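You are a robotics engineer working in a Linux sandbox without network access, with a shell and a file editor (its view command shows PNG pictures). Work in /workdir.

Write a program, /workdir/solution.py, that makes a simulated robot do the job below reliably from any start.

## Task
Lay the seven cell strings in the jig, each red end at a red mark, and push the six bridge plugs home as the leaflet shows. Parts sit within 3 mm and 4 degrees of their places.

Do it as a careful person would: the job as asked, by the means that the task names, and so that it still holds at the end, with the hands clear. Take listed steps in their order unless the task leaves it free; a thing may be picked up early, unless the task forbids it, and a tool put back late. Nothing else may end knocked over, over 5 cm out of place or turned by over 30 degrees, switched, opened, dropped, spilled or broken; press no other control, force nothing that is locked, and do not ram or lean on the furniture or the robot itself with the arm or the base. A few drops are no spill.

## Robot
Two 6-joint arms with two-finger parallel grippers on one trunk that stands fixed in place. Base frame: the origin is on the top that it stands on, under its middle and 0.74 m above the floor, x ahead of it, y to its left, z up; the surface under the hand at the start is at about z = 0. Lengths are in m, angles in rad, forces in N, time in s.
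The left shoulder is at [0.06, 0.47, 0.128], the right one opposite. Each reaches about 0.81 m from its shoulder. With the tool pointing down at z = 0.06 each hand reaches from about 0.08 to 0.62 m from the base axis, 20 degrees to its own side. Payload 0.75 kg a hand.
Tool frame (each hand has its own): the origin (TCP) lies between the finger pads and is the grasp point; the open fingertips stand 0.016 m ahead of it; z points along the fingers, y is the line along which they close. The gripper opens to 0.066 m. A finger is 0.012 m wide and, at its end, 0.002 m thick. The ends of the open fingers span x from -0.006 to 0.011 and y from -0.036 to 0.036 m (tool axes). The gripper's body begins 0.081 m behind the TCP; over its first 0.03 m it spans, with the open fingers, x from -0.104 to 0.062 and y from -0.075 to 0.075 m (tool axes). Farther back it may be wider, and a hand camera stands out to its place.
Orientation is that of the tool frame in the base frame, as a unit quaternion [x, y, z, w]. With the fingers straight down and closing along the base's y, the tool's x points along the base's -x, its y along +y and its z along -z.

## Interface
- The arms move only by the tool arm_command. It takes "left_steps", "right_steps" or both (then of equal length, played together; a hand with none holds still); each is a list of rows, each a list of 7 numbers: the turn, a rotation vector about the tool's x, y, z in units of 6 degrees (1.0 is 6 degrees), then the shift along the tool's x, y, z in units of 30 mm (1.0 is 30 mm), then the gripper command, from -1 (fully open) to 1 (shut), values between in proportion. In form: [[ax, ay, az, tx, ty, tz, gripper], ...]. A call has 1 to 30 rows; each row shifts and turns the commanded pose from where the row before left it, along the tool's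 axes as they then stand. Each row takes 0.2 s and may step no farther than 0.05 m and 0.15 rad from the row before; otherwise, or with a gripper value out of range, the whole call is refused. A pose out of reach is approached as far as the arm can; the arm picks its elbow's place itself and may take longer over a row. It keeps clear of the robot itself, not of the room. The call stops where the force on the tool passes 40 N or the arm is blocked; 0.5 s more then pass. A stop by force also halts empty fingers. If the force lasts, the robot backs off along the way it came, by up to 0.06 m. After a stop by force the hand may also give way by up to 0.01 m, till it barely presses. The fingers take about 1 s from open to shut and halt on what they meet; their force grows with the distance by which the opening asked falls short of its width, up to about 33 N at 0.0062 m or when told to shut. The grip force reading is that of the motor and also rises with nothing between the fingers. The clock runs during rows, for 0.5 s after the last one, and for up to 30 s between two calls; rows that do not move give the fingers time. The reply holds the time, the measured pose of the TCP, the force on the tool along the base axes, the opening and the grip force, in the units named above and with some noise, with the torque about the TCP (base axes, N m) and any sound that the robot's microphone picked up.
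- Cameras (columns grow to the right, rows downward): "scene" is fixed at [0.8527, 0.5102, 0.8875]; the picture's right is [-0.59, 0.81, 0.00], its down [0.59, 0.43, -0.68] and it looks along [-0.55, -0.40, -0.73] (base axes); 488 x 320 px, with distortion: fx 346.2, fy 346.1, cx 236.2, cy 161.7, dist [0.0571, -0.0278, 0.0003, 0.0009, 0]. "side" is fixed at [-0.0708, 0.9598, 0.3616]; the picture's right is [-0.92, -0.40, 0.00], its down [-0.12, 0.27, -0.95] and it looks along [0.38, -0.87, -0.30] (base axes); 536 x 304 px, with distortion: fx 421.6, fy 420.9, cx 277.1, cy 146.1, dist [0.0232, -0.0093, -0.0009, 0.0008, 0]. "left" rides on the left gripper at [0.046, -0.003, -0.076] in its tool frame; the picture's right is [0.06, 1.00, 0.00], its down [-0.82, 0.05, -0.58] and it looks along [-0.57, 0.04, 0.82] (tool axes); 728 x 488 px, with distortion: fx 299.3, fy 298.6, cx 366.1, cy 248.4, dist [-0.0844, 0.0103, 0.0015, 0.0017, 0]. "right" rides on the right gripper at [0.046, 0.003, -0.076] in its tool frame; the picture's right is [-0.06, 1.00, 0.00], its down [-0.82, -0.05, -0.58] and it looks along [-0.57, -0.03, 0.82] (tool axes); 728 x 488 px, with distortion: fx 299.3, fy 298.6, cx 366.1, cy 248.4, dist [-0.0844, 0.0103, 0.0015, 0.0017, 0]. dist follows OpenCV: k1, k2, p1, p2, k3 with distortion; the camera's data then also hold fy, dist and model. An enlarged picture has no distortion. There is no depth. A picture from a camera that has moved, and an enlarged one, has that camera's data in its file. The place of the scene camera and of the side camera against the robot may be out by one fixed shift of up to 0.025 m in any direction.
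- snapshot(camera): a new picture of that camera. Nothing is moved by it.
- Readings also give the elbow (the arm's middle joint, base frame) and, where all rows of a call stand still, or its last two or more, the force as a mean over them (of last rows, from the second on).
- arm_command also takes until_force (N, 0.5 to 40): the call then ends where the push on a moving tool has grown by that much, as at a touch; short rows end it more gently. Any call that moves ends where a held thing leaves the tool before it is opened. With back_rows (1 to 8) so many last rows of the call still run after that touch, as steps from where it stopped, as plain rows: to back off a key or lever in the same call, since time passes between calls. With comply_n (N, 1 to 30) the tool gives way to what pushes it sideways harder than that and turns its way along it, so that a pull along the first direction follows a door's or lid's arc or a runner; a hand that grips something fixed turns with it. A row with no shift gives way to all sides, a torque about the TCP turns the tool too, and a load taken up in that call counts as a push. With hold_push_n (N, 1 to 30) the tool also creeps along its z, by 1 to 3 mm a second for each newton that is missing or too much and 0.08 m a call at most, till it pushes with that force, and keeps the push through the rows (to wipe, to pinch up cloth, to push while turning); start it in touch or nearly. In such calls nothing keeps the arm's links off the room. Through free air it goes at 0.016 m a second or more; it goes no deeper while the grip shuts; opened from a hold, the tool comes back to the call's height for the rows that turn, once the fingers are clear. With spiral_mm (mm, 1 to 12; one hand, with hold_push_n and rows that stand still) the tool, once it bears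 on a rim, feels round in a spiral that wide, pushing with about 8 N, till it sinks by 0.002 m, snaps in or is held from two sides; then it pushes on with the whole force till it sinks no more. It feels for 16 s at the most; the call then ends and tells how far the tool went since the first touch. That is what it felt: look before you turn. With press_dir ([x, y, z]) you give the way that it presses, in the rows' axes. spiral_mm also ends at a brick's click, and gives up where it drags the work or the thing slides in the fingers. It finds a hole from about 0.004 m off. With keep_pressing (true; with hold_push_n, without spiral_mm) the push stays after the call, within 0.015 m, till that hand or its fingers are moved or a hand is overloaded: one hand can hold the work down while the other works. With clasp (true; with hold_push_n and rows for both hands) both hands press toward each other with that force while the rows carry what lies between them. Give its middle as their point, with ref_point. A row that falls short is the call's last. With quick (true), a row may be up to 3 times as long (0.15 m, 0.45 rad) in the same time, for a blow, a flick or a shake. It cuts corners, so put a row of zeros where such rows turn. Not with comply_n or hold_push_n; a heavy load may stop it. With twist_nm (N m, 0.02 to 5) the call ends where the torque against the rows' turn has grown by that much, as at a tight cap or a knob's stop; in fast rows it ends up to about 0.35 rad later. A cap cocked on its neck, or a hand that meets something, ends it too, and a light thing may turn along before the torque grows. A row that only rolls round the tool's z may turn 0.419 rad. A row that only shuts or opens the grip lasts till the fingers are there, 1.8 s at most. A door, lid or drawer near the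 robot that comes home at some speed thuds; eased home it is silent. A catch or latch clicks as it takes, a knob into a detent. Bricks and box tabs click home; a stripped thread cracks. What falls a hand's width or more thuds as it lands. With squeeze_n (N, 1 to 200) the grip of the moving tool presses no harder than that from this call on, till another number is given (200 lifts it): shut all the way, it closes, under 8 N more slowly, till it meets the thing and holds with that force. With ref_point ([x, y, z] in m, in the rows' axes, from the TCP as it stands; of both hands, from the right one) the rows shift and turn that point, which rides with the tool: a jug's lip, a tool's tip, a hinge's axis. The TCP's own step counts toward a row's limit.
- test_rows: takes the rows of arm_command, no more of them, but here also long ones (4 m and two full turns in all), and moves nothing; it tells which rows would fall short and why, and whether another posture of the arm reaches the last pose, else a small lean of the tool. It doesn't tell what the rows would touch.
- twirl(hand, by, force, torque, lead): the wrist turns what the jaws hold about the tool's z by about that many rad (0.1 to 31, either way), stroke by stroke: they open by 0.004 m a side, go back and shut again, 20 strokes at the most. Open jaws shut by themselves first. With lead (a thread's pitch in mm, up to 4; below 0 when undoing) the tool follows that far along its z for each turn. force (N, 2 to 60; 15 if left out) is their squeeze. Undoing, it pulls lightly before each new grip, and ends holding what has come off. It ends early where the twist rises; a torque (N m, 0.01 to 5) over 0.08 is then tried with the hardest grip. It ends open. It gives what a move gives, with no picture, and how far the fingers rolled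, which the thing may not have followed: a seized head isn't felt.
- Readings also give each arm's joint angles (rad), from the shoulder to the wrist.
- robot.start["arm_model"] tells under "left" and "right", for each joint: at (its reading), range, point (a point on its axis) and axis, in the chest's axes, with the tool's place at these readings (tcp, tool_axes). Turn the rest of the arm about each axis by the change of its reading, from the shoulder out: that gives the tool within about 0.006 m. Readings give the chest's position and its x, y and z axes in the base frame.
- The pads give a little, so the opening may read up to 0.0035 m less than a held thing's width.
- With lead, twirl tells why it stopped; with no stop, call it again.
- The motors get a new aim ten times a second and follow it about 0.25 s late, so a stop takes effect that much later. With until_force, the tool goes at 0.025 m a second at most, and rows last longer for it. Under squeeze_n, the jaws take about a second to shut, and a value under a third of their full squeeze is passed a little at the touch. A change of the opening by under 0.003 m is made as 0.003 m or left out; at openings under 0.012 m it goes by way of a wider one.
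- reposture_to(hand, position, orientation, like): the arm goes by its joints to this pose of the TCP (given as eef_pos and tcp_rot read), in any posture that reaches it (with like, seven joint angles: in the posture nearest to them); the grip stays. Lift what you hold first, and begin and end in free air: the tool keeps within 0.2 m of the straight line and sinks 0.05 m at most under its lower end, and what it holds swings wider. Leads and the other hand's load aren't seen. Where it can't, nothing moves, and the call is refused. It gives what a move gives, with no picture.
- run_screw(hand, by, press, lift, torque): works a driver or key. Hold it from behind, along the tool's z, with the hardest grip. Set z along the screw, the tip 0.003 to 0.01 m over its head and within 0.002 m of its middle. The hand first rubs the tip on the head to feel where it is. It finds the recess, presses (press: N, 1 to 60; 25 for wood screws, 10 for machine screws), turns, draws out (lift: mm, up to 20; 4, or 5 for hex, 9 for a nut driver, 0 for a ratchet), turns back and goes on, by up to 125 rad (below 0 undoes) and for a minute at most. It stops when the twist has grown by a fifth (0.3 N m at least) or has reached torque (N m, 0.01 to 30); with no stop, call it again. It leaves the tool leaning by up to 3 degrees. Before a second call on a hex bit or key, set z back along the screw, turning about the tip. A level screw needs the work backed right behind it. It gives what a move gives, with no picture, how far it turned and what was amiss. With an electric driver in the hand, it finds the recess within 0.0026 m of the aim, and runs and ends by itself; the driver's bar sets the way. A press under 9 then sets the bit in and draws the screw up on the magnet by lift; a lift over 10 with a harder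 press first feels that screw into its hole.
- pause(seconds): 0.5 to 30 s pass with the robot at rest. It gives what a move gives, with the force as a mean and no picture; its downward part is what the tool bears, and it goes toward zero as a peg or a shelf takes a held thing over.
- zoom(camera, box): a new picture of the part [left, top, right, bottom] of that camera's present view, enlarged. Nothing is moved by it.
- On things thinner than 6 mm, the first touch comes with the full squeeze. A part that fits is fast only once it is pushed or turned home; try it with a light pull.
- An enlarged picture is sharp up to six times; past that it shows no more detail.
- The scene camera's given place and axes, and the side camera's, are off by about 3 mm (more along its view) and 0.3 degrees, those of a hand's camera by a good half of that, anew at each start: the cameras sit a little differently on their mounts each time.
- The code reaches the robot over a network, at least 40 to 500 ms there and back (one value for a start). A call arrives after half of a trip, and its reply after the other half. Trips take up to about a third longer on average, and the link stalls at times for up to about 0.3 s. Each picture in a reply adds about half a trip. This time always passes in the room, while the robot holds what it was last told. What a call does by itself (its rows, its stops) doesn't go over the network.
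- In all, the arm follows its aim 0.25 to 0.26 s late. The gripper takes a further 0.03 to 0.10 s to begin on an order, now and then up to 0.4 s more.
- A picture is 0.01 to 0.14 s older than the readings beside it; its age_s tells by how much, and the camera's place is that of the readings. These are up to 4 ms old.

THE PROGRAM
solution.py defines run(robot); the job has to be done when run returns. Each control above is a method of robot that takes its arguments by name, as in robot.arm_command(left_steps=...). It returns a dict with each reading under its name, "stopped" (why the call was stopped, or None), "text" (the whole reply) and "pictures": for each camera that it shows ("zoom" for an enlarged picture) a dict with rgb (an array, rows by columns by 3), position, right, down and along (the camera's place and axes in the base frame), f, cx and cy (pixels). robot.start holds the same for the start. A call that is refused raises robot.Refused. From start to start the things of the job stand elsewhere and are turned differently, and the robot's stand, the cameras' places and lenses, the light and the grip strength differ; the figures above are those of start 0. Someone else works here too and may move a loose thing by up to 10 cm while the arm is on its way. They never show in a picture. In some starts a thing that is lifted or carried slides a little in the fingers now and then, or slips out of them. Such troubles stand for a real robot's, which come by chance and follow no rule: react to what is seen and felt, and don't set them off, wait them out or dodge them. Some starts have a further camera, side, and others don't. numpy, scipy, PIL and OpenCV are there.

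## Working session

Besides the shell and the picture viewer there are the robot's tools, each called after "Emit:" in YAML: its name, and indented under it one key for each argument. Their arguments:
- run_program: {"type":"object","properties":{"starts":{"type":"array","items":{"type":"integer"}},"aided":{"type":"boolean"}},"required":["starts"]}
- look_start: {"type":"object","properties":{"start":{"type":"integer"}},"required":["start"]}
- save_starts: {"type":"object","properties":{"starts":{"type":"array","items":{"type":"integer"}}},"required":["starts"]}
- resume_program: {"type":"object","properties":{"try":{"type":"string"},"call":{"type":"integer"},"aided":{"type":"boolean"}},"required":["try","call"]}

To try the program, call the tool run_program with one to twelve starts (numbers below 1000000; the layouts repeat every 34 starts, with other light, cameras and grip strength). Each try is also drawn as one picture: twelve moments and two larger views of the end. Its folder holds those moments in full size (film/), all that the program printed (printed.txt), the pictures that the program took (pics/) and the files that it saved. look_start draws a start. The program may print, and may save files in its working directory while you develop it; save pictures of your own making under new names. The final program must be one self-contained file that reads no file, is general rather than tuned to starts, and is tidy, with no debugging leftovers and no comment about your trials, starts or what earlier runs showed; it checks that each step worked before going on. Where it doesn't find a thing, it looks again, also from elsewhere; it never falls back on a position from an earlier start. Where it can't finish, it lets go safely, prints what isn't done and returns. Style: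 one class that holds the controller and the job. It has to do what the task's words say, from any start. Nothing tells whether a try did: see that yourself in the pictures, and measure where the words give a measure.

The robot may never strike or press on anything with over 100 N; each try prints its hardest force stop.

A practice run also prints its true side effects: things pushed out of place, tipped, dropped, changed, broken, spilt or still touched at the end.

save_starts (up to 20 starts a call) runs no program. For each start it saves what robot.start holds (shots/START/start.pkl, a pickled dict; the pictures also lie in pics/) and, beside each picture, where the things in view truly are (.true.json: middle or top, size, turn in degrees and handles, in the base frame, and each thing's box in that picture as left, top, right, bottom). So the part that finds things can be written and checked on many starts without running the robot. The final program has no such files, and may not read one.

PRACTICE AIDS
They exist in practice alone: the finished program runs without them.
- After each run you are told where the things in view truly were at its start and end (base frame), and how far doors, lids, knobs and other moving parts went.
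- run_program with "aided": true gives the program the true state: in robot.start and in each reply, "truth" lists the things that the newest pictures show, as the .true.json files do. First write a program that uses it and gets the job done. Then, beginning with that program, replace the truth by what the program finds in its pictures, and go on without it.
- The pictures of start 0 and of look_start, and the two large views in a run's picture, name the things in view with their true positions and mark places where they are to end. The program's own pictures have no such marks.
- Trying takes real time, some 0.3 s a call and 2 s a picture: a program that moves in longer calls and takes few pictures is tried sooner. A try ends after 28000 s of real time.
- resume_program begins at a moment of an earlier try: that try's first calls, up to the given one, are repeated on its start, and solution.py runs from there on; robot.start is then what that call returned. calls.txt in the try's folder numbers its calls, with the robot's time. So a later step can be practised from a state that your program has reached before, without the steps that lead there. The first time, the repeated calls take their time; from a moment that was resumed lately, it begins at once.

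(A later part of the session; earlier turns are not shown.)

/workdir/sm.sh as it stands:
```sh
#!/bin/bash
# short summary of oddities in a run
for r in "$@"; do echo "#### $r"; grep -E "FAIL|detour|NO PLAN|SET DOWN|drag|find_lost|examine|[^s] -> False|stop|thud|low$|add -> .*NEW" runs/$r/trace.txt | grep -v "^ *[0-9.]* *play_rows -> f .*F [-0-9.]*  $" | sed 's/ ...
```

Emit:
run_program:
  starts: [67,68,69,70,71,72,73,74,75,76,77,78]
  aided: false

```text
start 67: the program ran to its end; ended at 1180 s after 754 calls; force stops 0; side effects: none; picture: runs/044_start67/film.png
truly, at the start (base frame, m): short cell string middle [0.469, 0.405, 0.011], turned 4.0 degrees; short cell string middle [0.145, 0.248, 0.011], turned 157.0 degrees; short cell string middle [0.3, 0.277, 0.011], turned 97.0 degrees; short cell string middle [0.341, 0.19, 0.011], turned -79.0 degrees; short cell string middle [0.287, -0.267, 0.011], turned 90.0 degrees; short cell string middle [0.248, -0.363, 0.011], turned -77.0 degrees; short cell string middle [0.356, -0.499, 0.011], turned -107.0 degrees; bridge plug middle [0.478, -0.301, 0.027], turned -90.0 degrees; bridge plug middle [0.608, -0.251, 0.006], turned 88.0 degrees; bridge plug middle [0.418, -0.377, 0.006], turned 94.0 degrees; bridge plug middle [0.665, -0.341, 0.006], turned -122.0 degrees; bridge plug middle [0.59, -0.378, 0.006], turned -100.0 degrees; bridge plug middle [0.653, -0.431, 0.006], turned -5.0 degrees; bridge plug holder middle [0.5, -0.363, 0.011], turned -90.0 degrees; leaflet middle [0.628, 0.032, 0.133], turned -90.0 degrees
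truly, at the end (base frame, m): short cell string middle [0.36, -0.003, 0.029], turned 90.0 degrees; short cell string middle [0.36, 0.087, 0.029], turned 90.0 degrees; short cell string middle [0.36, -0.048, 0.029], turned -90.0 degrees; short cell string middle [0.36, 0.041, 0.029], turned -90.0 degrees; short cell string middle [0.361, -0.182, 0.029], turned 90.0 degrees; short cell string middle [0.361, -0.093, 0.029], turned 90.0 degrees; short cell string middle [0.36, -0.138, 0.029], turned -90.0 degrees; bridge plug middle [0.464, -0.116, 0.028], turned -90.0 degrees; bridge plug middle [0.256, 0.02, 0.028], turned -90.0 degrees; bridge plug middle [0.464, 0.065, 0.028], turned 90.0 degrees; bridge plug middle [0.464, -0.026, 0.028], turned 90.0 degrees; bridge plug middle [0.256, -0.161, 0.028], turned 90.0 degrees; bridge plug middle [0.256, -0.071, 0.028], turned 90.0 degrees; bridge plug holder middle [0.499, -0.363, 0.011], turned -90.0 degrees
All strings are laid and all plugs are home.

start 68: the program ran to its end; ended at 1154 s after 746 calls; force stops 0; side effects: none; picture: runs/044_start68/film.png
truly, at the start (base frame, m): short cell string middle [0.404, 0.492, 0.011], turned 143.0 degrees; short cell string middle [0.35, 0.364, 0.011], turned 88.0 degrees; short cell string middle [0.358, 0.286, 0.011], turned 94.0 degrees; short cell string middle [0.285, 0.222, 0.011], turned -88.0 degrees; short cell string middle [0.207, -0.203, 0.011], turned 74.0 degrees; short cell string middle [0.293, -0.29, 0.011], turned -89.0 degrees; short cell string middle [0.235, -0.409, 0.011], turned 70.0 degrees; bridge plug middle [0.359, -0.219, 0.006], turned -102.0 degrees; bridge plug middle [0.543, -0.194, 0.006], turned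 47.0 degrees; bridge plug middle [0.425, -0.326, 0.027], turned -91.0 degrees; bridge plug middle [0.615, -0.195, 0.006], turned -132.0 degrees; bridge plug middle [0.384, -0.364, 0.006], turned 81.0 degrees; bridge plug middle [0.554, -0.34, 0.006], turned 109.0 degrees; bridge plug holder middle [0.447, -0.326, 0.011], turned -91.0 degrees; leaflet middle [0.571, 0.127, 0.133], turned -91.0 degrees
truly, at the end (base frame, m): short cell string middle [0.31, 0.047, 0.029], turned 90.0 degrees; short cell string middle [0.309, 0.092, 0.029], turned -90.0 degrees; short cell string middle [0.31, 0.137, 0.029], turned 90.0 degrees; short cell string middle [0.31, 0.002, 0.029], turned -90.0 degrees; short cell string middle [0.31, -0.134, 0.029], turned 90.0 degrees; short cell string middle [0.31, -0.042, 0.029], turned 90.0 degrees; short cell string middle [0.309, -0.087, 0.029], turned -90.0 degrees; bridge plug middle [0.414, 0.024, 0.028], turned 90.0 degrees; bridge plug middle [0.206, -0.021, 0.028], turned -90.0 degrees; bridge plug middle [0.414, -0.066, 0.028], turned -90.0 degrees; bridge plug middle [0.206, 0.07, 0.028], turned 90.0 degrees; bridge plug middle [0.414, 0.115, 0.028], turned -90.0 degrees; bridge plug middle [0.206, -0.111, 0.028], turned -90.0 degrees; bridge plug holder middle [0.446, -0.327, 0.011], turned -91.0 degrees; leaflet middle [0.571, 0.127, 0.133], turned -91.0 degrees
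All strings are laid and all plugs are home.

start 69: the program ran to its end; ended at 1285 s after 667 calls; force stops 0; side effects: none; picture: runs/044_start69/film.png
truly, at the start (base frame, m): short cell string middle [0.323, 0.459, 0.011], turned 88.0 degrees; short cell string middle [0.314, 0.376, 0.011], turned 96.0 degrees; short cell string middle [0.235, 0.296, 0.011], turned 88.0 degrees; short cell string middle [0.194, 0.222, 0.011], turned -87.0 degrees; short cell string middle [0.279, -0.216, 0.011], turned 96.0 degrees; short cell string middle [0.262, -0.32, 0.011], turned -96.0 degrees; short cell string middle [0.262, -0.488, 0.011], turned -141.0 degrees; bridge plug middle [0.422, -0.277, 0.027], turned -89.0 degrees; bridge plug middle [0.566, -0.222, 0.006], turned -86.0 degrees; bridge plug middle [0.423, -0.339, 0.027], turned -89.0 degrees; bridge plug middle [0.494, -0.189, 0.006], turned -131.0 degrees; bridge plug middle [0.425, -0.401, 0.027], turned -89.0 degrees; bridge plug middle [0.606, -0.293, 0.006], turned 167.0 degrees; bridge plug holder middle [0.445, -0.339, 0.011], turned -89.0 degrees; leaflet middle [0.57, 0.183, 0.133], turned -89.0 degrees
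truly, at the end (base frame, m): short cell string middle [0.31, 0.091, 0.029], turned -90.0 degrees; short cell string middle [0.31, 0.137, 0.029], turned 90.0 degrees; short cell string middle [0.309, 0.003, 0.029], turned -90.0 degrees; short cell string middle [0.309, 0.047, 0.029], turned 90.0 degrees; short cell string middle [0.311, -0.043, 0.029], turned 90.0 degrees; short cell string middle [0.309, -0.133, 0.029], turned 90.0 degrees; short cell string middle [0.311, -0.087, 0.029], turned -90.0 degrees; bridge plug middle [0.414, 0.115, 0.028], turned -90.0 degrees; bridge plug middle [0.206, -0.111, 0.028], turned 90.0 degrees; bridge plug middle [0.414, 0.025, 0.028], turned -90.0 degrees; bridge plug middle [0.206, -0.021, 0.028], turned -90.0 degrees; bridge plug middle [0.414, -0.066, 0.028], turned -90.0 degrees; bridge plug middle [0.206, 0.07, 0.028], turned -90.0 degrees; bridge plug holder middle [0.445, -0.339, 0.011], turned -88.0 degrees; leaflet middle [0.57, 0.183, 0.133], turned -89.0 degrees
All strings are laid and all plugs are home.

start 70: the program ran to its end; ended at 976 s after 621 calls; force stops 0; side effects: none; picture: runs/044_start70/film.png
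truly, at the start (base frame, m): short cell string middle [0.268, 0.437, 0.011], turned 12.0 degrees; short cell string middle [0.26, 0.306, 0.011], turned 89.0 degrees; short cell string middle [0.32, 0.247, 0.011], turned 89.0 degrees; short cell string middle [0.296, 0.177, 0.011], turned -91.0 degrees; short cell string middle [0.286, -0.272, 0.011], turned 89.0 degrees; short cell string middle [0.243, -0.363, 0.011], turned -87.0 degrees; short cell string middle [0.258, -0.502, 0.011], turned -159.0 degrees; bridge plug middle [0.502, -0.158, 0.006], turned -58.0 degrees; bridge plug middle [0.532, -0.226, 0.006], turned -137.0 degrees; bridge plug middle [0.428, -0.363, 0.027], turned -90.0 degrees; bridge plug middle [0.585, -0.371, 0.006], turned 38.0 degrees; bridge plug middle [0.428, -0.425, 0.027], turned -90.0 degrees; bridge plug middle [0.427, -0.524, 0.006], turned 65.0 degrees; bridge plug holder middle [0.45, -0.363, 0.011], turned -90.0 degrees; leaflet middle [0.57, 0.115, 0.133], turned -87.0 degrees
truly, at the end (base frame, m): short cell string middle [0.31, -0.049, 0.029], turned -90.0 degrees; short cell string middle [0.309, 0.041, 0.029], turned -90.0 degrees; short cell string middle [0.309, -0.002, 0.029], turned 90.0 degrees; short cell string middle [0.31, 0.087, 0.029], turned 90.0 degrees; short cell string middle [0.31, -0.183, 0.029], turned 90.0 degrees; short cell string middle [0.31, -0.093, 0.029], turned 90.0 degrees; short cell string middle [0.31, -0.138, 0.029], turned -90.0 degrees; bridge plug middle [0.206, -0.161, 0.028], turned -90.0 degrees; bridge plug middle [0.414, 0.064, 0.028], turned 90.0 degrees; bridge plug middle [0.414, -0.025, 0.028], turned -90.0 degrees; bridge plug middle [0.206, -0.071, 0.028], turned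 -90.0 degrees; bridge plug middle [0.414, -0.116, 0.028], turned -90.0 degrees; bridge plug middle [0.206, 0.02, 0.028], turned -90.0 degrees; bridge plug holder middle [0.449, -0.364, 0.011], turned -90.0 degrees; leaflet middle [0.57, 0.115, 0.133], turned -87.0 degrees
All strings are laid and all plugs are home.

start 71: the program ran to its end; ended at 1136 s after 700 calls; force stops 0; side effects: none; picture: runs/044_start71/film.png
truly, at the start (base frame, m): short cell string middle [0.415, 0.497, 0.011], turned 152.0 degrees; short cell string middle [0.346, 0.36, 0.011], turned 91.0 degrees; short cell string middle [0.336, 0.292, 0.011], turned 93.0 degrees; short cell string middle [0.307, 0.219, 0.011], turned -90.0 degrees; short cell string middle [0.305, -0.207, 0.011], turned 86.0 degrees; short cell string middle [0.305, -0.314, 0.011], turned -96.0 degrees; short cell string middle [0.317, -0.481, 0.011], turned 5.0 degrees; bridge plug middle [0.486, -0.201, 0.006], turned -123.0 degrees; bridge plug middle [0.573, -0.24, 0.006], turned 142.0 degrees; bridge plug middle [0.478, -0.313, 0.027], turned -90.0 degrees; bridge plug middle [0.522, -0.313, 0.027], turned -90.0 degrees; bridge plug middle [0.42, -0.409, 0.006], turned -122.0 degrees; bridge plug middle [0.685, -0.28, 0.006], turned 10.0 degrees; leaflet middle [0.632, 0.153, 0.133], turned -90.0 degrees; bridge plug holder middle [0.5, -0.313, 0.011], turned -90.0 degrees
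truly, at the end (base frame, m): short cell string middle [0.36, 0.047, 0.029], turned 90.0 degrees; short cell string middle [0.359, 0.092, 0.029], turned -90.0 degrees; short cell string middle [0.36, 0.137, 0.029], turned 90.0 degrees; short cell string middle [0.36, 0.002, 0.029], turned -90.0 degrees; short cell string middle [0.359, -0.043, 0.029], turned 90.0 degrees; short cell string middle [0.359, -0.132, 0.029], turned 90.0 degrees; short cell string middle [0.36, -0.088, 0.029], turned -90.0 degrees; bridge plug middle [0.256, -0.021, 0.028], turned -90.0 degrees; bridge plug middle [0.256, -0.111, 0.028], turned -90.0 degrees; bridge plug middle [0.464, -0.065, 0.028], turned -90.0 degrees; bridge plug middle [0.464, 0.025, 0.028], turned -90.0 degrees; bridge plug middle [0.464, 0.114, 0.028], turned 90.0 degrees; bridge plug middle [0.256, 0.07, 0.028], turned 90.0 degrees; bridge plug holder middle [0.499, -0.313, 0.011], turned -90.0 degrees; leaflet middle [0.632, 0.153, 0.133], turned -90.0 degrees
All strings are laid and all plugs are home.

start 72: the program ran to its end; ended at 1309 s after 669 calls; force stops 0; side effects: none; picture: runs/044_start72/film.png
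truly, at the start (base frame, m): short cell string middle [0.145, 0.292, 0.011], turned -65.0 degrees; short cell string middle [0.386, 0.361, 0.011], turned 102.0 degrees; short cell string middle [0.404, 0.25, 0.011], turned 83.0 degrees; short cell string middle [0.293, 0.161, 0.011], turned -85.0 degrees; short cell string middle [0.302, -0.265, 0.011], turned 86.0 degrees; short cell string middle [0.247, -0.361, 0.011], turned 67.0 degrees; short cell string middle [0.262, -0.495, 0.011], turned -100.0 degrees; bridge plug middle [0.434, -0.249, 0.006], turned -151.0 degrees; bridge plug middle [0.559, -0.172, 0.006], turned -7.0 degrees; bridge plug middle [0.478, -0.363, 0.027], turned -90.0 degrees; bridge plug middle [0.605, -0.253, 0.006], turned -48.0 degrees; bridge plug middle [0.416, -0.405, 0.006], turned -155.0 degrees; bridge plug middle [0.573, -0.475, 0.006], turned 20.0 degrees; bridge plug holder middle [0.5, -0.363, 0.011], turned -90.0 degrees; leaflet middle [0.631, 0.138, 0.133], turned -92.0 degrees
truly, at the end (base frame, m): short cell string middle [0.359, 0.042, 0.029], turned -90.0 degrees; short cell string middle [0.361, -0.003, 0.029], turned 90.0 degrees; short cell string middle [0.36, 0.087, 0.029], turned 90.0 degrees; short cell string middle [0.36, -0.049, 0.029], turned -90.0 degrees; short cell string middle [0.36, -0.183, 0.029], turned 90.0 degrees; short cell string middle [0.359, -0.093, 0.029], turned 90.0 degrees; short cell string middle [0.361, -0.137, 0.029], turned -90.0 degrees; bridge plug middle [0.256, 0.02, 0.028], turned -90.0 degrees; bridge plug middle [0.256, -0.161, 0.028], turned 90.0 degrees; bridge plug middle [0.464, -0.116, 0.028], turned -90.0 degrees; bridge plug middle [0.464, 0.064, 0.028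], turned 90.0 degrees; bridge plug middle [0.464, -0.026, 0.028], turned 90.0 degrees; bridge plug middle [0.256, -0.071, 0.028], turned 90.0 degrees; bridge plug holder middle [0.499, -0.363, 0.011], turned -90.0 degrees; leaflet middle [0.631, 0.138, 0.133], turned -92.0 degrees
All strings are laid and all plugs are home.

start 73: the program ran to its end; ended at 1068 s after 684 calls; force stops 0; side effects: none; picture: runs/044_start73/film.png
truly, at the start (base frame, m): short cell string middle [0.253, 0.427, 0.011], turned -41.0 degrees; short cell string middle [0.43, 0.345, 0.011], turned 65.0 degrees; short cell string middle [0.413, 0.243, 0.011], turned 94.0 degrees; short cell string middle [0.374, 0.16, 0.011], turned -88.0 degrees; short cell string middle [0.282, -0.259, 0.011], turned 92.0 degrees; short cell string middle [0.33, -0.331, 0.011], turned -93.0 degrees; short cell string middle [0.397, -0.491, 0.011], turned 173.0 degrees; bridge plug middle [0.46, -0.282, 0.006], turned 78.0 degrees; bridge plug middle [0.503, -0.197, 0.009], turned 64.0 degrees; bridge plug middle [0.48, -0.393, 0.027], turned -91.0 degrees; bridge plug middle [0.652, -0.26, 0.006], turned -113.0 degrees; bridge plug middle [0.479, -0.455, 0.027], turned -91.0 degrees; bridge plug middle [0.608, -0.333, 0.006], turned 119.0 degrees; bridge plug holder middle [0.502, -0.394, 0.011], turned -91.0 degrees; leaflet middle [0.637, 0.072, 0.133], turned -90.0 degrees
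truly, at the end (base frame, m): short cell string middle [0.36, 0.043, 0.029], turned -90.0 degrees; short cell string middle [0.36, -0.003, 0.029], turned 90.0 degrees; short cell string middle [0.36, 0.087, 0.029], turned 90.0 degrees; short cell string middle [0.359, -0.048, 0.029], turned -90.0 degrees; short cell string middle [0.36, -0.092, 0.029], turned 90.0 degrees; short cell string middle [0.36, -0.183, 0.029], turned 90.0 degrees; short cell string middle [0.359, -0.138, 0.029], turned -90.0 degrees; bridge plug middle [0.256, 0.02, 0.028], turned -90.0 degrees; bridge plug middle [0.256, -0.071, 0.028], turned -90.0 degrees; bridge plug middle [0.464, -0.025, 0.028], turned -90.0 degrees; bridge plug middle [0.256, -0.161, 0.028], turned 90.0 degrees; bridge plug middle [0.464, -0.116, 0.028], turned -90.0 degrees; bridge plug middle [0.464, 0.065, 0.028], turned 90.0 degrees; bridge plug holder middle [0.501, -0.393, 0.011], turned -92.0 degrees
All strings are laid and all plugs are home.

start 74: the program ran to its end; ended at 1122 s after 728 calls; force stops 0; side effects: none; picture: runs/044_start74/film.png
truly, at the start (base frame, m): short cell string middle [0.267, 0.438, 0.011], turned -103.0 degrees; short cell string middle [0.329, 0.327, 0.011], turned 96.0 degrees; short cell string middle [0.267, 0.238, 0.011], turned 90.0 degrees; short cell string middle [0.259, 0.169, 0.011], turned -87.0 degrees; short cell string middle [0.339, -0.268, 0.011], turned 90.0 degrees; short cell string middle [0.33, -0.347, 0.011], turned -87.0 degrees; short cell string middle [0.366, -0.531, 0.011], turned 32.0 degrees; bridge plug middle [0.49, -0.233, 0.006], turned -16.0 degrees; bridge plug middle [0.585, -0.221, 0.006], turned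 -6.0 degrees; bridge plug middle [0.478, -0.363, 0.027], turned -90.0 degrees; bridge plug middle [0.703, -0.256, 0.006], turned 63.0 degrees; bridge plug middle [0.385, -0.406, 0.006], turned -82.0 degrees; bridge plug middle [0.501, -0.529, 0.006], turned 31.0 degrees; leaflet middle [0.625, 0.066, 0.133], turned -90.0 degrees; bridge plug holder middle [0.5, -0.363, 0.011], turned -90.0 degrees
truly, at the end (base frame, m): short cell string middle [0.36, 0.042, 0.029], turned -90.0 degrees; short cell string middle [0.359, 0.088, 0.029], turned 90.0 degrees; short cell string middle [0.36, -0.003, 0.029], turned 90.0 degrees; short cell string middle [0.36, -0.047, 0.029], turned -90.0 degrees; short cell string middle [0.36, -0.093, 0.029], turned 90.0 degrees; short cell string middle [0.36, -0.182, 0.029], turned 90.0 degrees; short cell string middle [0.36, -0.137, 0.029], turned -90.0 degrees; bridge plug middle [0.256, -0.161, 0.028], turned 90.0 degrees; bridge plug middle [0.464, -0.025, 0.028], turned 90.0 degrees; bridge plug middle [0.464, -0.115, 0.028], turned -90.0 degrees; bridge plug middle [0.256, 0.019, 0.028], turned -90.0 degrees; bridge plug middle [0.464, 0.065, 0.028], turned 90.0 degrees; bridge plug middle [0.256, -0.071, 0.028], turned -90.0 degrees; bridge plug holder middle [0.499, -0.363, 0.011], turned -90.0 degrees
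All strings are laid and all plugs are home.

start 75: the program ran to its end; ended at 1548 s after 857 calls; force stops 0; side effects: none; picture: runs/044_start75/film.png
truly, at the start (base frame, m): short cell string middle [0.493, 0.496, 0.011], turned -93.0 degrees; short cell string middle [0.319, 0.382, 0.011], turned -101.0 degrees; short cell string middle [0.337, 0.297, 0.011], turned 95.0 degrees; short cell string middle [0.355, 0.223, 0.011], turned -89.0 degrees; short cell string middle [0.276, -0.203, 0.011], turned 85.0 degrees; short cell string middle [0.225, -0.291, 0.011], turned -95.0 degrees; short cell string middle [0.357, -0.433, 0.011], turned 19.0 degrees; bridge plug middle [0.466, -0.233, 0.027], turned -89.0 degrees; bridge plug middle [0.627, -0.18, 0.006], turned 121.0 degrees; bridge plug middle [0.467, -0.295, 0.027], turned -89.0 degrees; bridge plug middle [0.624, -0.266, 0.006], turned 83.0 degrees; bridge plug middle [0.485, -0.441, 0.006], turned 107.0 degrees; bridge plug middle [0.573, -0.403, 0.006], turned -159.0 degrees; bridge plug holder middle [0.489, -0.295, 0.011], turned -89.0 degrees; leaflet middle [0.612, 0.151, 0.133], turned -84.0 degrees
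truly, at the end (base frame, m): short cell string middle [0.36, 0.002, 0.029], turned -90.0 degrees; short cell string middle [0.36, 0.136, 0.029], turned 90.0 degrees; short cell string middle [0.36, 0.047, 0.029], turned 90.0 degrees; short cell string middle [0.36, 0.092, 0.029], turned -90.0 degrees; short cell string middle [0.359, -0.088, 0.029], turned -90.0 degrees; short cell string middle [0.359, -0.042, 0.029], turned 90.0 degrees; short cell string middle [0.36, -0.133, 0.029], turned 90.0 degrees; bridge plug middle [0.464, -0.066, 0.028], turned -90.0 degrees; bridge plug middle [0.256, 0.07, 0.028], turned 90.0 degrees; bridge plug middle [0.464, 0.024, 0.028], turned -90.0 degrees; bridge plug middle [0.256, -0.021, 0.028], turned -90.0 degrees; bridge plug middle [0.256, -0.111, 0.028], turned -90.0 degrees; bridge plug middle [0.464, 0.115, 0.028], turned 90.0 degrees; bridge plug holder middle [0.488, -0.295, 0.011], turned -88.0 degrees; leaflet middle [0.612, 0.151, 0.133], turned -84.0 degrees
All strings are laid and all plugs are home.

start 76: the program ran to its end; ended at 1432 s after 735 calls; force stops 0; side effects: none; picture: runs/044_start76/film.png
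truly, at the start (base frame, m): short cell string middle [0.269, 0.443, 0.011], turned -120.0 degrees; short cell string middle [0.347, 0.333, 0.011], turned 87.0 degrees; short cell string middle [0.357, 0.242, 0.011], turned -84.0 degrees; short cell string middle [0.364, 0.17, 0.011], turned -93.0 degrees; short cell string middle [0.347, -0.271, 0.011], turned 88.0 degrees; short cell string middle [0.322, -0.353, 0.011], turned -85.0 degrees; short cell string middle [0.318, -0.526, 0.011], turned 169.0 degrees; bridge plug middle [0.512, -0.229, 0.006], turned -74.0 degrees; bridge plug middle [0.681, -0.257, 0.006], turned 164.0 degrees; bridge plug middle [0.478, -0.363, 0.027], turned -90.0 degrees; bridge plug middle [0.696, -0.344, 0.006], turned 94.0 degrees; bridge plug middle [0.421, -0.419, 0.006], turned 157.0 degrees; bridge plug middle [0.689, -0.44, 0.006], turned -26.0 degrees; leaflet middle [0.62, 0.024, 0.133], turned -87.0 degrees; bridge plug holder middle [0.5, -0.363, 0.011], turned -90.0 degrees
truly, at the end (base frame, m): short cell string middle [0.36, 0.043, 0.029], turned -90.0 degrees; short cell string middle [0.359, -0.003, 0.029], turned 90.0 degrees; short cell string middle [0.36, -0.048, 0.029], turned -90.0 degrees; short cell string middle [0.361, 0.086, 0.029], turned 90.0 degrees; short cell string middle [0.361, -0.093, 0.029], turned 90.0 degrees; short cell string middle [0.36, -0.183, 0.029], turned 90.0 degrees; short cell string middle [0.359, -0.138, 0.029], turned -90.0 degrees; bridge plug middle [0.256, 0.02, 0.028], turned 90.0 degrees; bridge plug middle [0.256, -0.071, 0.028], turned -90.0 degrees; bridge plug middle [0.464, -0.116, 0.028], turned -90.0 degrees; bridge plug middle [0.256, -0.161, 0.028],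 turned -90.0 degrees; bridge plug middle [0.464, 0.065, 0.028], turned 90.0 degrees; bridge plug middle [0.464, -0.025, 0.028], turned 90.0 degrees; bridge plug holder middle [0.5, -0.364, 0.011], turned -90.0 degrees
All strings are laid and all plugs are home.

start 77: the program ran to its end; ended at 1116 s after 715 calls; force stops 0; side effects: none; picture: runs/044_start77/film.png
truly, at the start (base frame, m): short cell string middle [0.361, 0.441, 0.011], turned -123.0 degrees; short cell string middle [0.354, 0.324, 0.011], turned 92.0 degrees; short cell string middle [0.298, 0.244, 0.011], turned -81.0 degrees; short cell string middle [0.361, 0.172, 0.011], turned -89.0 degrees; short cell string middle [0.311, -0.261, 0.011], turned 89.0 degrees; short cell string middle [0.314, -0.387, 0.011], turned -91.0 degrees; short cell string middle [0.32, -0.496, 0.011], turned -114.0 degrees; bridge plug middle [0.408, -0.283, 0.006], turned 103.0 degrees; bridge plug middle [0.522, -0.301, 0.027], turned -90.0 degrees; bridge plug middle [0.478, -0.363, 0.027], turned -90.0 degrees; bridge plug middle [0.617, -0.343, 0.006], turned -37.0 degrees; bridge plug middle [0.452, -0.528, 0.006], turned 134.0 degrees; bridge plug middle [0.621, -0.461, 0.006], turned 132.0 degrees; leaflet middle [0.629, 0.104, 0.133], turned -90.0 degrees; bridge plug holder middle [0.5, -0.363, 0.011], turned -90.0 degrees
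truly, at the end (base frame, m): short cell string middle [0.359, 0.042, 0.029], turned -90.0 degrees; short cell string middle [0.36, -0.004, 0.029], turned 90.0 degrees; short cell string middle [0.36, 0.086, 0.029], turned 90.0 degrees; short cell string middle [0.36, -0.049, 0.029], turned -90.0 degrees; short cell string middle [0.359, -0.093, 0.029], turned 90.0 degrees; short cell string middle [0.36, -0.182, 0.029], turned 90.0 degrees; short cell string middle [0.36, -0.139, 0.029], turned -90.0 degrees; bridge plug middle [0.256, -0.071, 0.028], turned -90.0 degrees; bridge plug middle [0.464, -0.025, 0.028], turned -90.0 degrees; bridge plug middle [0.464, -0.116, 0.028], turned -90.0 degrees; bridge plug middle [0.256, -0.161, 0.028], turned 90.0 degrees; bridge plug middle [0.464, 0.065, 0.028], turned 90.0 degrees; bridge plug middle [0.256, 0.02, 0.028], turned -90.0 degrees; bridge plug holder middle [0.498, -0.364, 0.011], turned -90.0 degrees; leaflet middle [0.629, 0.104, 0.133], turned -90.0 degrees
All strings are laid and all plugs are home.

start 78: the program ran to its end; ended at 1117 s after 687 calls; force stops 0; side effects: none; picture: runs/044_start78/film.png
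truly, at the start (base frame, m): short cell string middle [0.374, 0.498, 0.011], turned 45.0 degrees; short cell string middle [0.316, 0.373, 0.011], turned 96.0 degrees; short cell string middle [0.234, 0.289, 0.011], turned 92.0 degrees; short cell string middle [0.239, 0.218, 0.011], turned -98.0 degrees; short cell string middle [0.276, -0.218, 0.011], turned 89.0 degrees; short cell string middle [0.301, -0.297, 0.011], turned -89.0 degrees; short cell string middle [0.297, -0.463, 0.011], turned -31.0 degrees; bridge plug middle [0.516, -0.105, 0.006], turned 130.0 degrees; bridge plug middle [0.582, -0.173, 0.006], turned 118.0 degrees; bridge plug middle [0.428, -0.313, 0.027], turned -90.0 degrees; bridge plug middle [0.472, -0.313, 0.027], turned -90.0 degrees; bridge plug middle [0.51, -0.438, 0.006], turned 163.0 degrees; bridge plug middle [0.582, -0.28, 0.006], turned 84.0 degrees; bridge plug holder middle [0.45, -0.313, 0.011], turned -90.0 degrees; leaflet middle [0.567, 0.193, 0.133], turned -87.0 degrees
truly, at the end (base frame, m): short cell string middle [0.309, 0.002, 0.029], turned -90.0 degrees; short cell string middle [0.31, 0.137, 0.029], turned 90.0 degrees; short cell string middle [0.31, 0.092, 0.029], turned -90.0 degrees; short cell string middle [0.309, 0.047, 0.029], turned 90.0 degrees; short cell string middle [0.31, -0.043, 0.029], turned 90.0 degrees; short cell string middle [0.311, -0.132, 0.029], turned 90.0 degrees; short cell string middle [0.309, -0.088, 0.029], turned -90.0 degrees; bridge plug middle [0.206, -0.02, 0.028], turned -90.0 degrees; bridge plug middle [0.206, 0.07, 0.028], turned -90.0 degrees; bridge plug middle [0.414, -0.065, 0.028], turned -90.0 degrees; bridge plug middle [0.414, 0.024, 0.028], turned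 -90.0 degrees; bridge plug middle [0.206, -0.111, 0.028], turned -90.0 degrees; bridge plug middle [0.414, 0.115, 0.028], turned 90.0 degrees; bridge plug holder middle [0.449, -0.314, 0.011], turned -90.0 degrees; leaflet middle [0.567, 0.193, 0.133], turned -87.0 degrees
All strings are laid and all plugs are home.
```

```bash
cd /workdir && ls runs/044_start67 && head -5 runs/044_start67/calls.txt | cut -c1-250 && for s in 67 68 69 70 71 72 73 74 75 76 77 78; do echo "== $s: $(cat runs/044_start$s/printed.txt)"; grep -iE "stopped|left the tool|thud|refus|blocked" runs/044_start$s/calls.txt | cut -c1-220; echo "snaps: $(grep -ci snap\  runs/044_start$s/calls.txt)"; done; md5sum solution.py
```

```text
calls.txt
film
film.png
pics
printed.txt
solution.py
1 0.9 s reposture_to
2 1.7 s reposture_to
3 4.0 s arm_command
4 6.2 s arm_command
5 6.3 s snapshot
== 67: All strings are laid and all plugs are home.
snaps: 0
== 68: All strings are laid and all plugs are home.
snaps: 0
== 69: All strings are laid and all plugs are home.
snaps: 0
== 70: All strings are laid and all plugs are home.
snaps: 0
== 71: All strings are laid and all plugs are home.
snaps: 0
== 72: All strings are laid and all plugs are home.
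snaps: 0
== 73: All strings are laid and all plugs are home.
snaps: 0
== 74: All strings are laid and all plugs are home.
snaps: 0
== 75: All strings are laid and all plugs are home.
snaps: 0
== 76: All strings are laid and all plugs are home.
snaps: 0
== 77: All strings are laid and all plugs are home.
snaps: 0
== 78: All strings are laid and all plugs are home.
snaps: 0
42d2f166cfbf4c55bc06e82a8613e67e  solution.py
```

View /workdir/runs/044_start75/film.png

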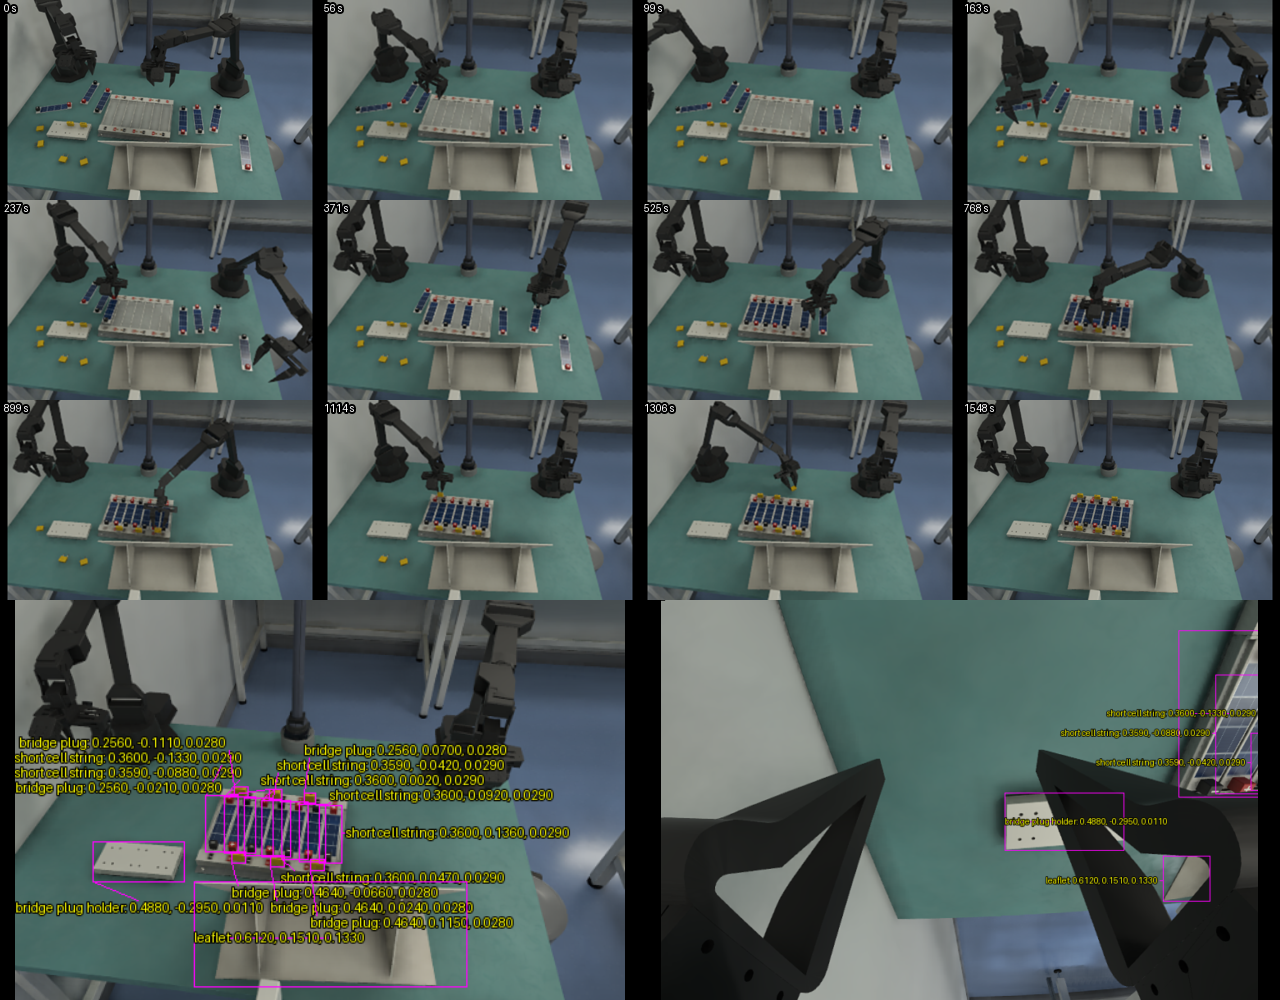

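```bash
cd /workdir && ls runs/044_start67/film && python3 - <<'E'
import glob, cv2, numpy as np
tiles=[]
for s in range(67,79):
    fs=sorted(f for f in glob.glob(f'runs/044_start{s}/film/*') if f.endswith(('.png','.jpg')))
    f=[x for x in fs if 'end' not in x.split('/')[-1]] or fs
    im=cv2.imread(f[-1]); h,w=im.shape[:2]
    im=cv2.resize(im,(520,int(520*h/w)),interpolation=cv2.INTER_CUBIC)
    t=np.zeros((360,520,3),np.uint8); t[:min(360,im.shape[0])]=im[:360]
    cv2.putText(t,str(s),(5,22),0,0.8,(0,255,255),2); tiles.append(t)
cv2.imwrite('v/ends044.png',np.vstack([np.hstack(tiles[i:i+3]) for i in range(0,12,3)]))
E
echo; for r in runs/041_start* runs/043_start*; do n=$(grep -c "left the tool" $r/trace.txt); t=$(grep -ci "thud" $r/trace.txt); [ "$n$t" != "00" ] && echo "$r left-the-tool $n thud $t"; done; grep -hE "left the tool|thud" runs/041_start*/trace.txt runs/043_start*/trace.txt | sed 's/  */ /g' | cut -c1-170; for r in runs/041_start*; do ./sm.sh $(basename $r); done | grep -E "####|w 0.0$|FAILED|find_lost"
```

```text
00_0s.png
01_38s.png
02_82s.png
03_129s.png
04_188s.png
05_263s.png
06_417s.png
07_578s.png
08_756s.png
09_887s.png
10_1046s.png
11_1180s.png

runs/041_start43 left-the-tool 1 thud 0
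runs/043_start62 left-the-tool 1 thud 0
runs/043_start65 left-the-tool 1 thud 0
 500.2 play_rows -> F [2.2, -2.9, 1.2] stopped in row 14 (left hand): the held thing left the tool; the commanded pose is now the measured one
 280.1 play_rows -> F [0.6, -1.3, 1.3] stopped in row 7 (left hand): the held thing left the tool; the commanded pose is now the measured one
 338.5 play_rows -> F [0.0, 0.1, 0.4] stopped in row 12 (left hand): the held thing left the tool; the commanded pose is now the measured one
#### 041_start41
#### 041_start42
 197.0 find_lost string[ 345.5 -275.8 0. ]
#### 041_start43
 501.0 go -> FAILED left [292.4 248.9 92.9] [291.6 43.8 65.7]
 501.0 find_lost string[361.8 230.2 68.9]
#### 041_start44
#### 041_start45
#### 041_start46
#### 041_start47
#### 041_start48
#### 041_start49
 946.9 go -> FAILED right [ 615. -243. 60.7] [ 618.8 -244.5 64.2]
#### 041_start50
 293.2 find_lost string[423.4 403.9 0. ]
 718.3 go -> FAILED left [453.5 72.7 104.2] [458.9 61.6 91.9]
#### 041_start51
 831.4 go -> FAILED left [454.5 71.5 103.4] [458.4 60.3 90.2]
 983.3 find_lost plug[ 676.8 -320.2 6.1]
#### 041_start52
```

View /workdir/v/ends044.png

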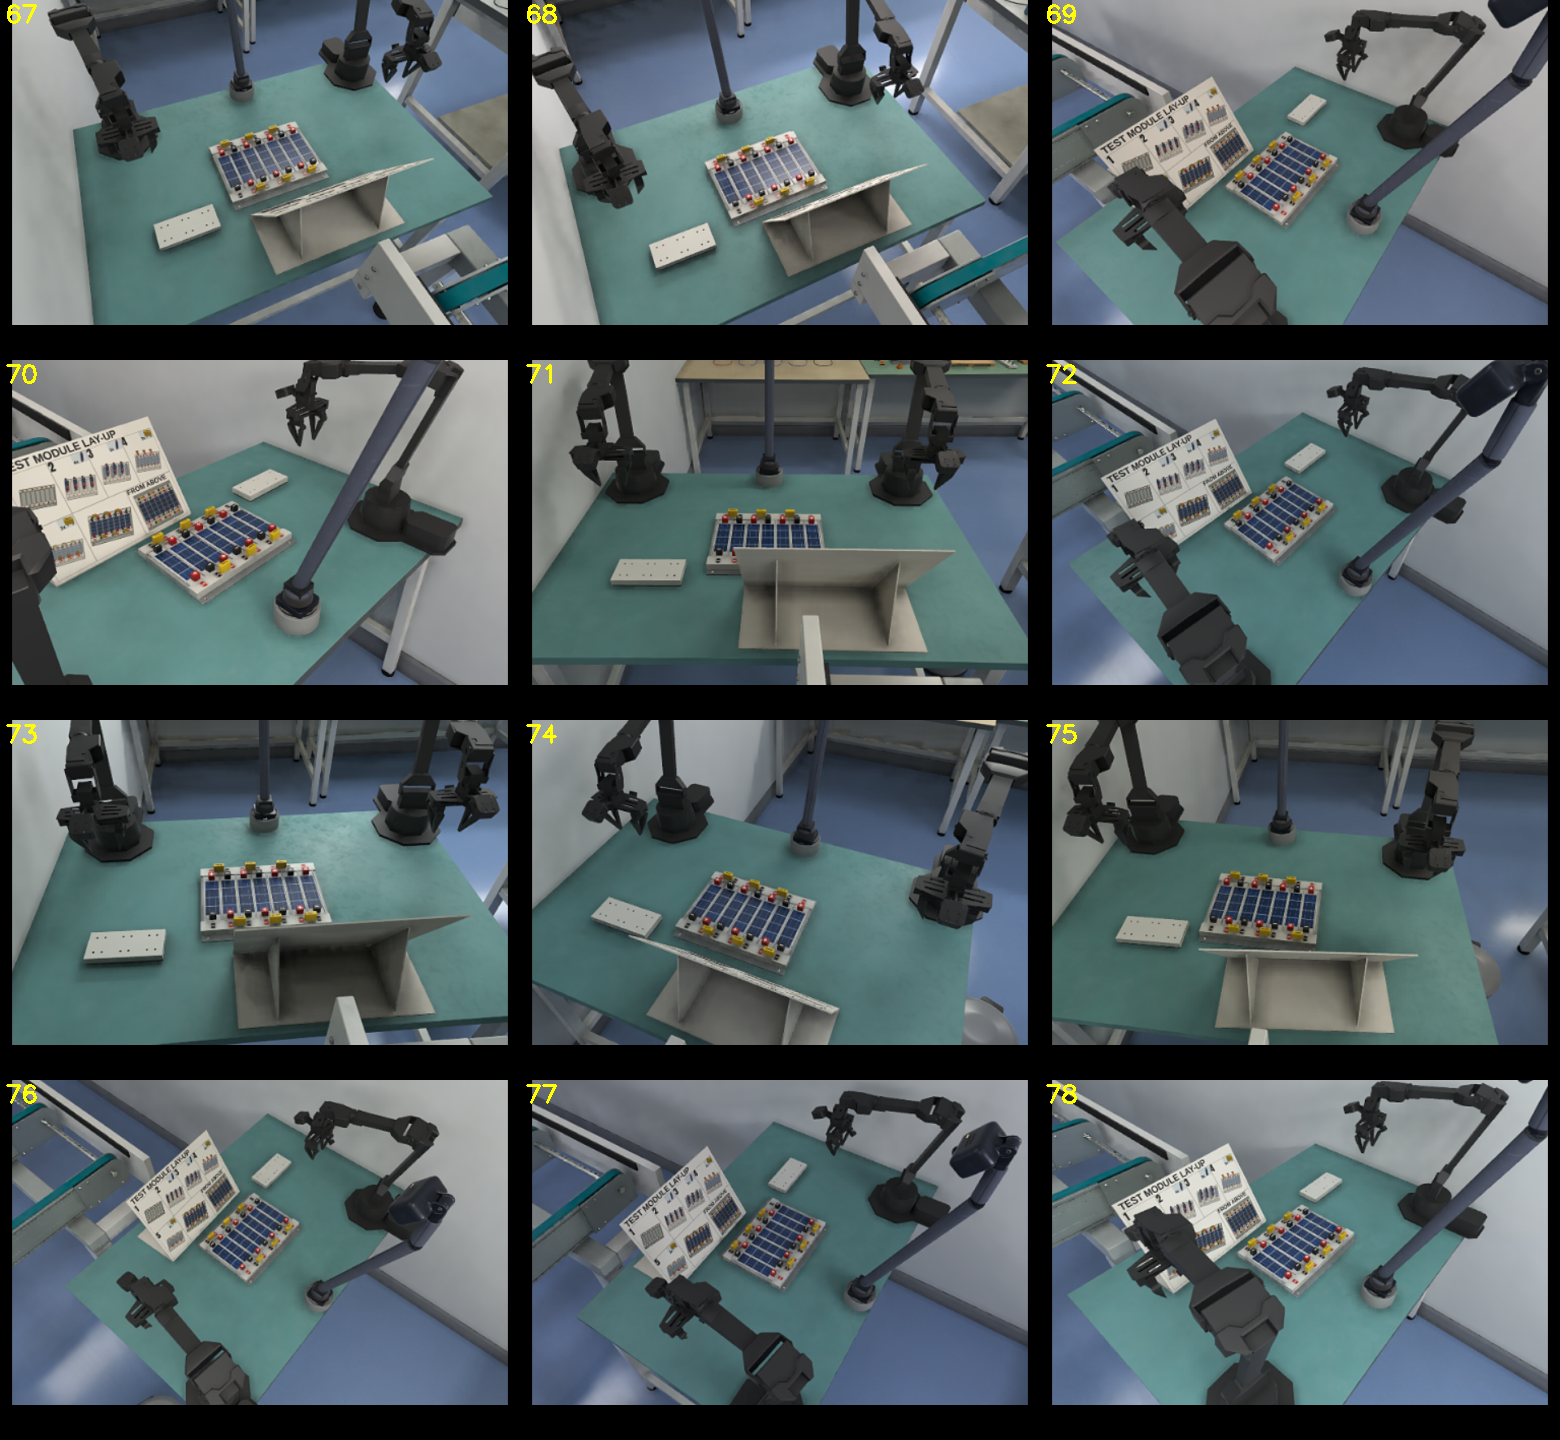

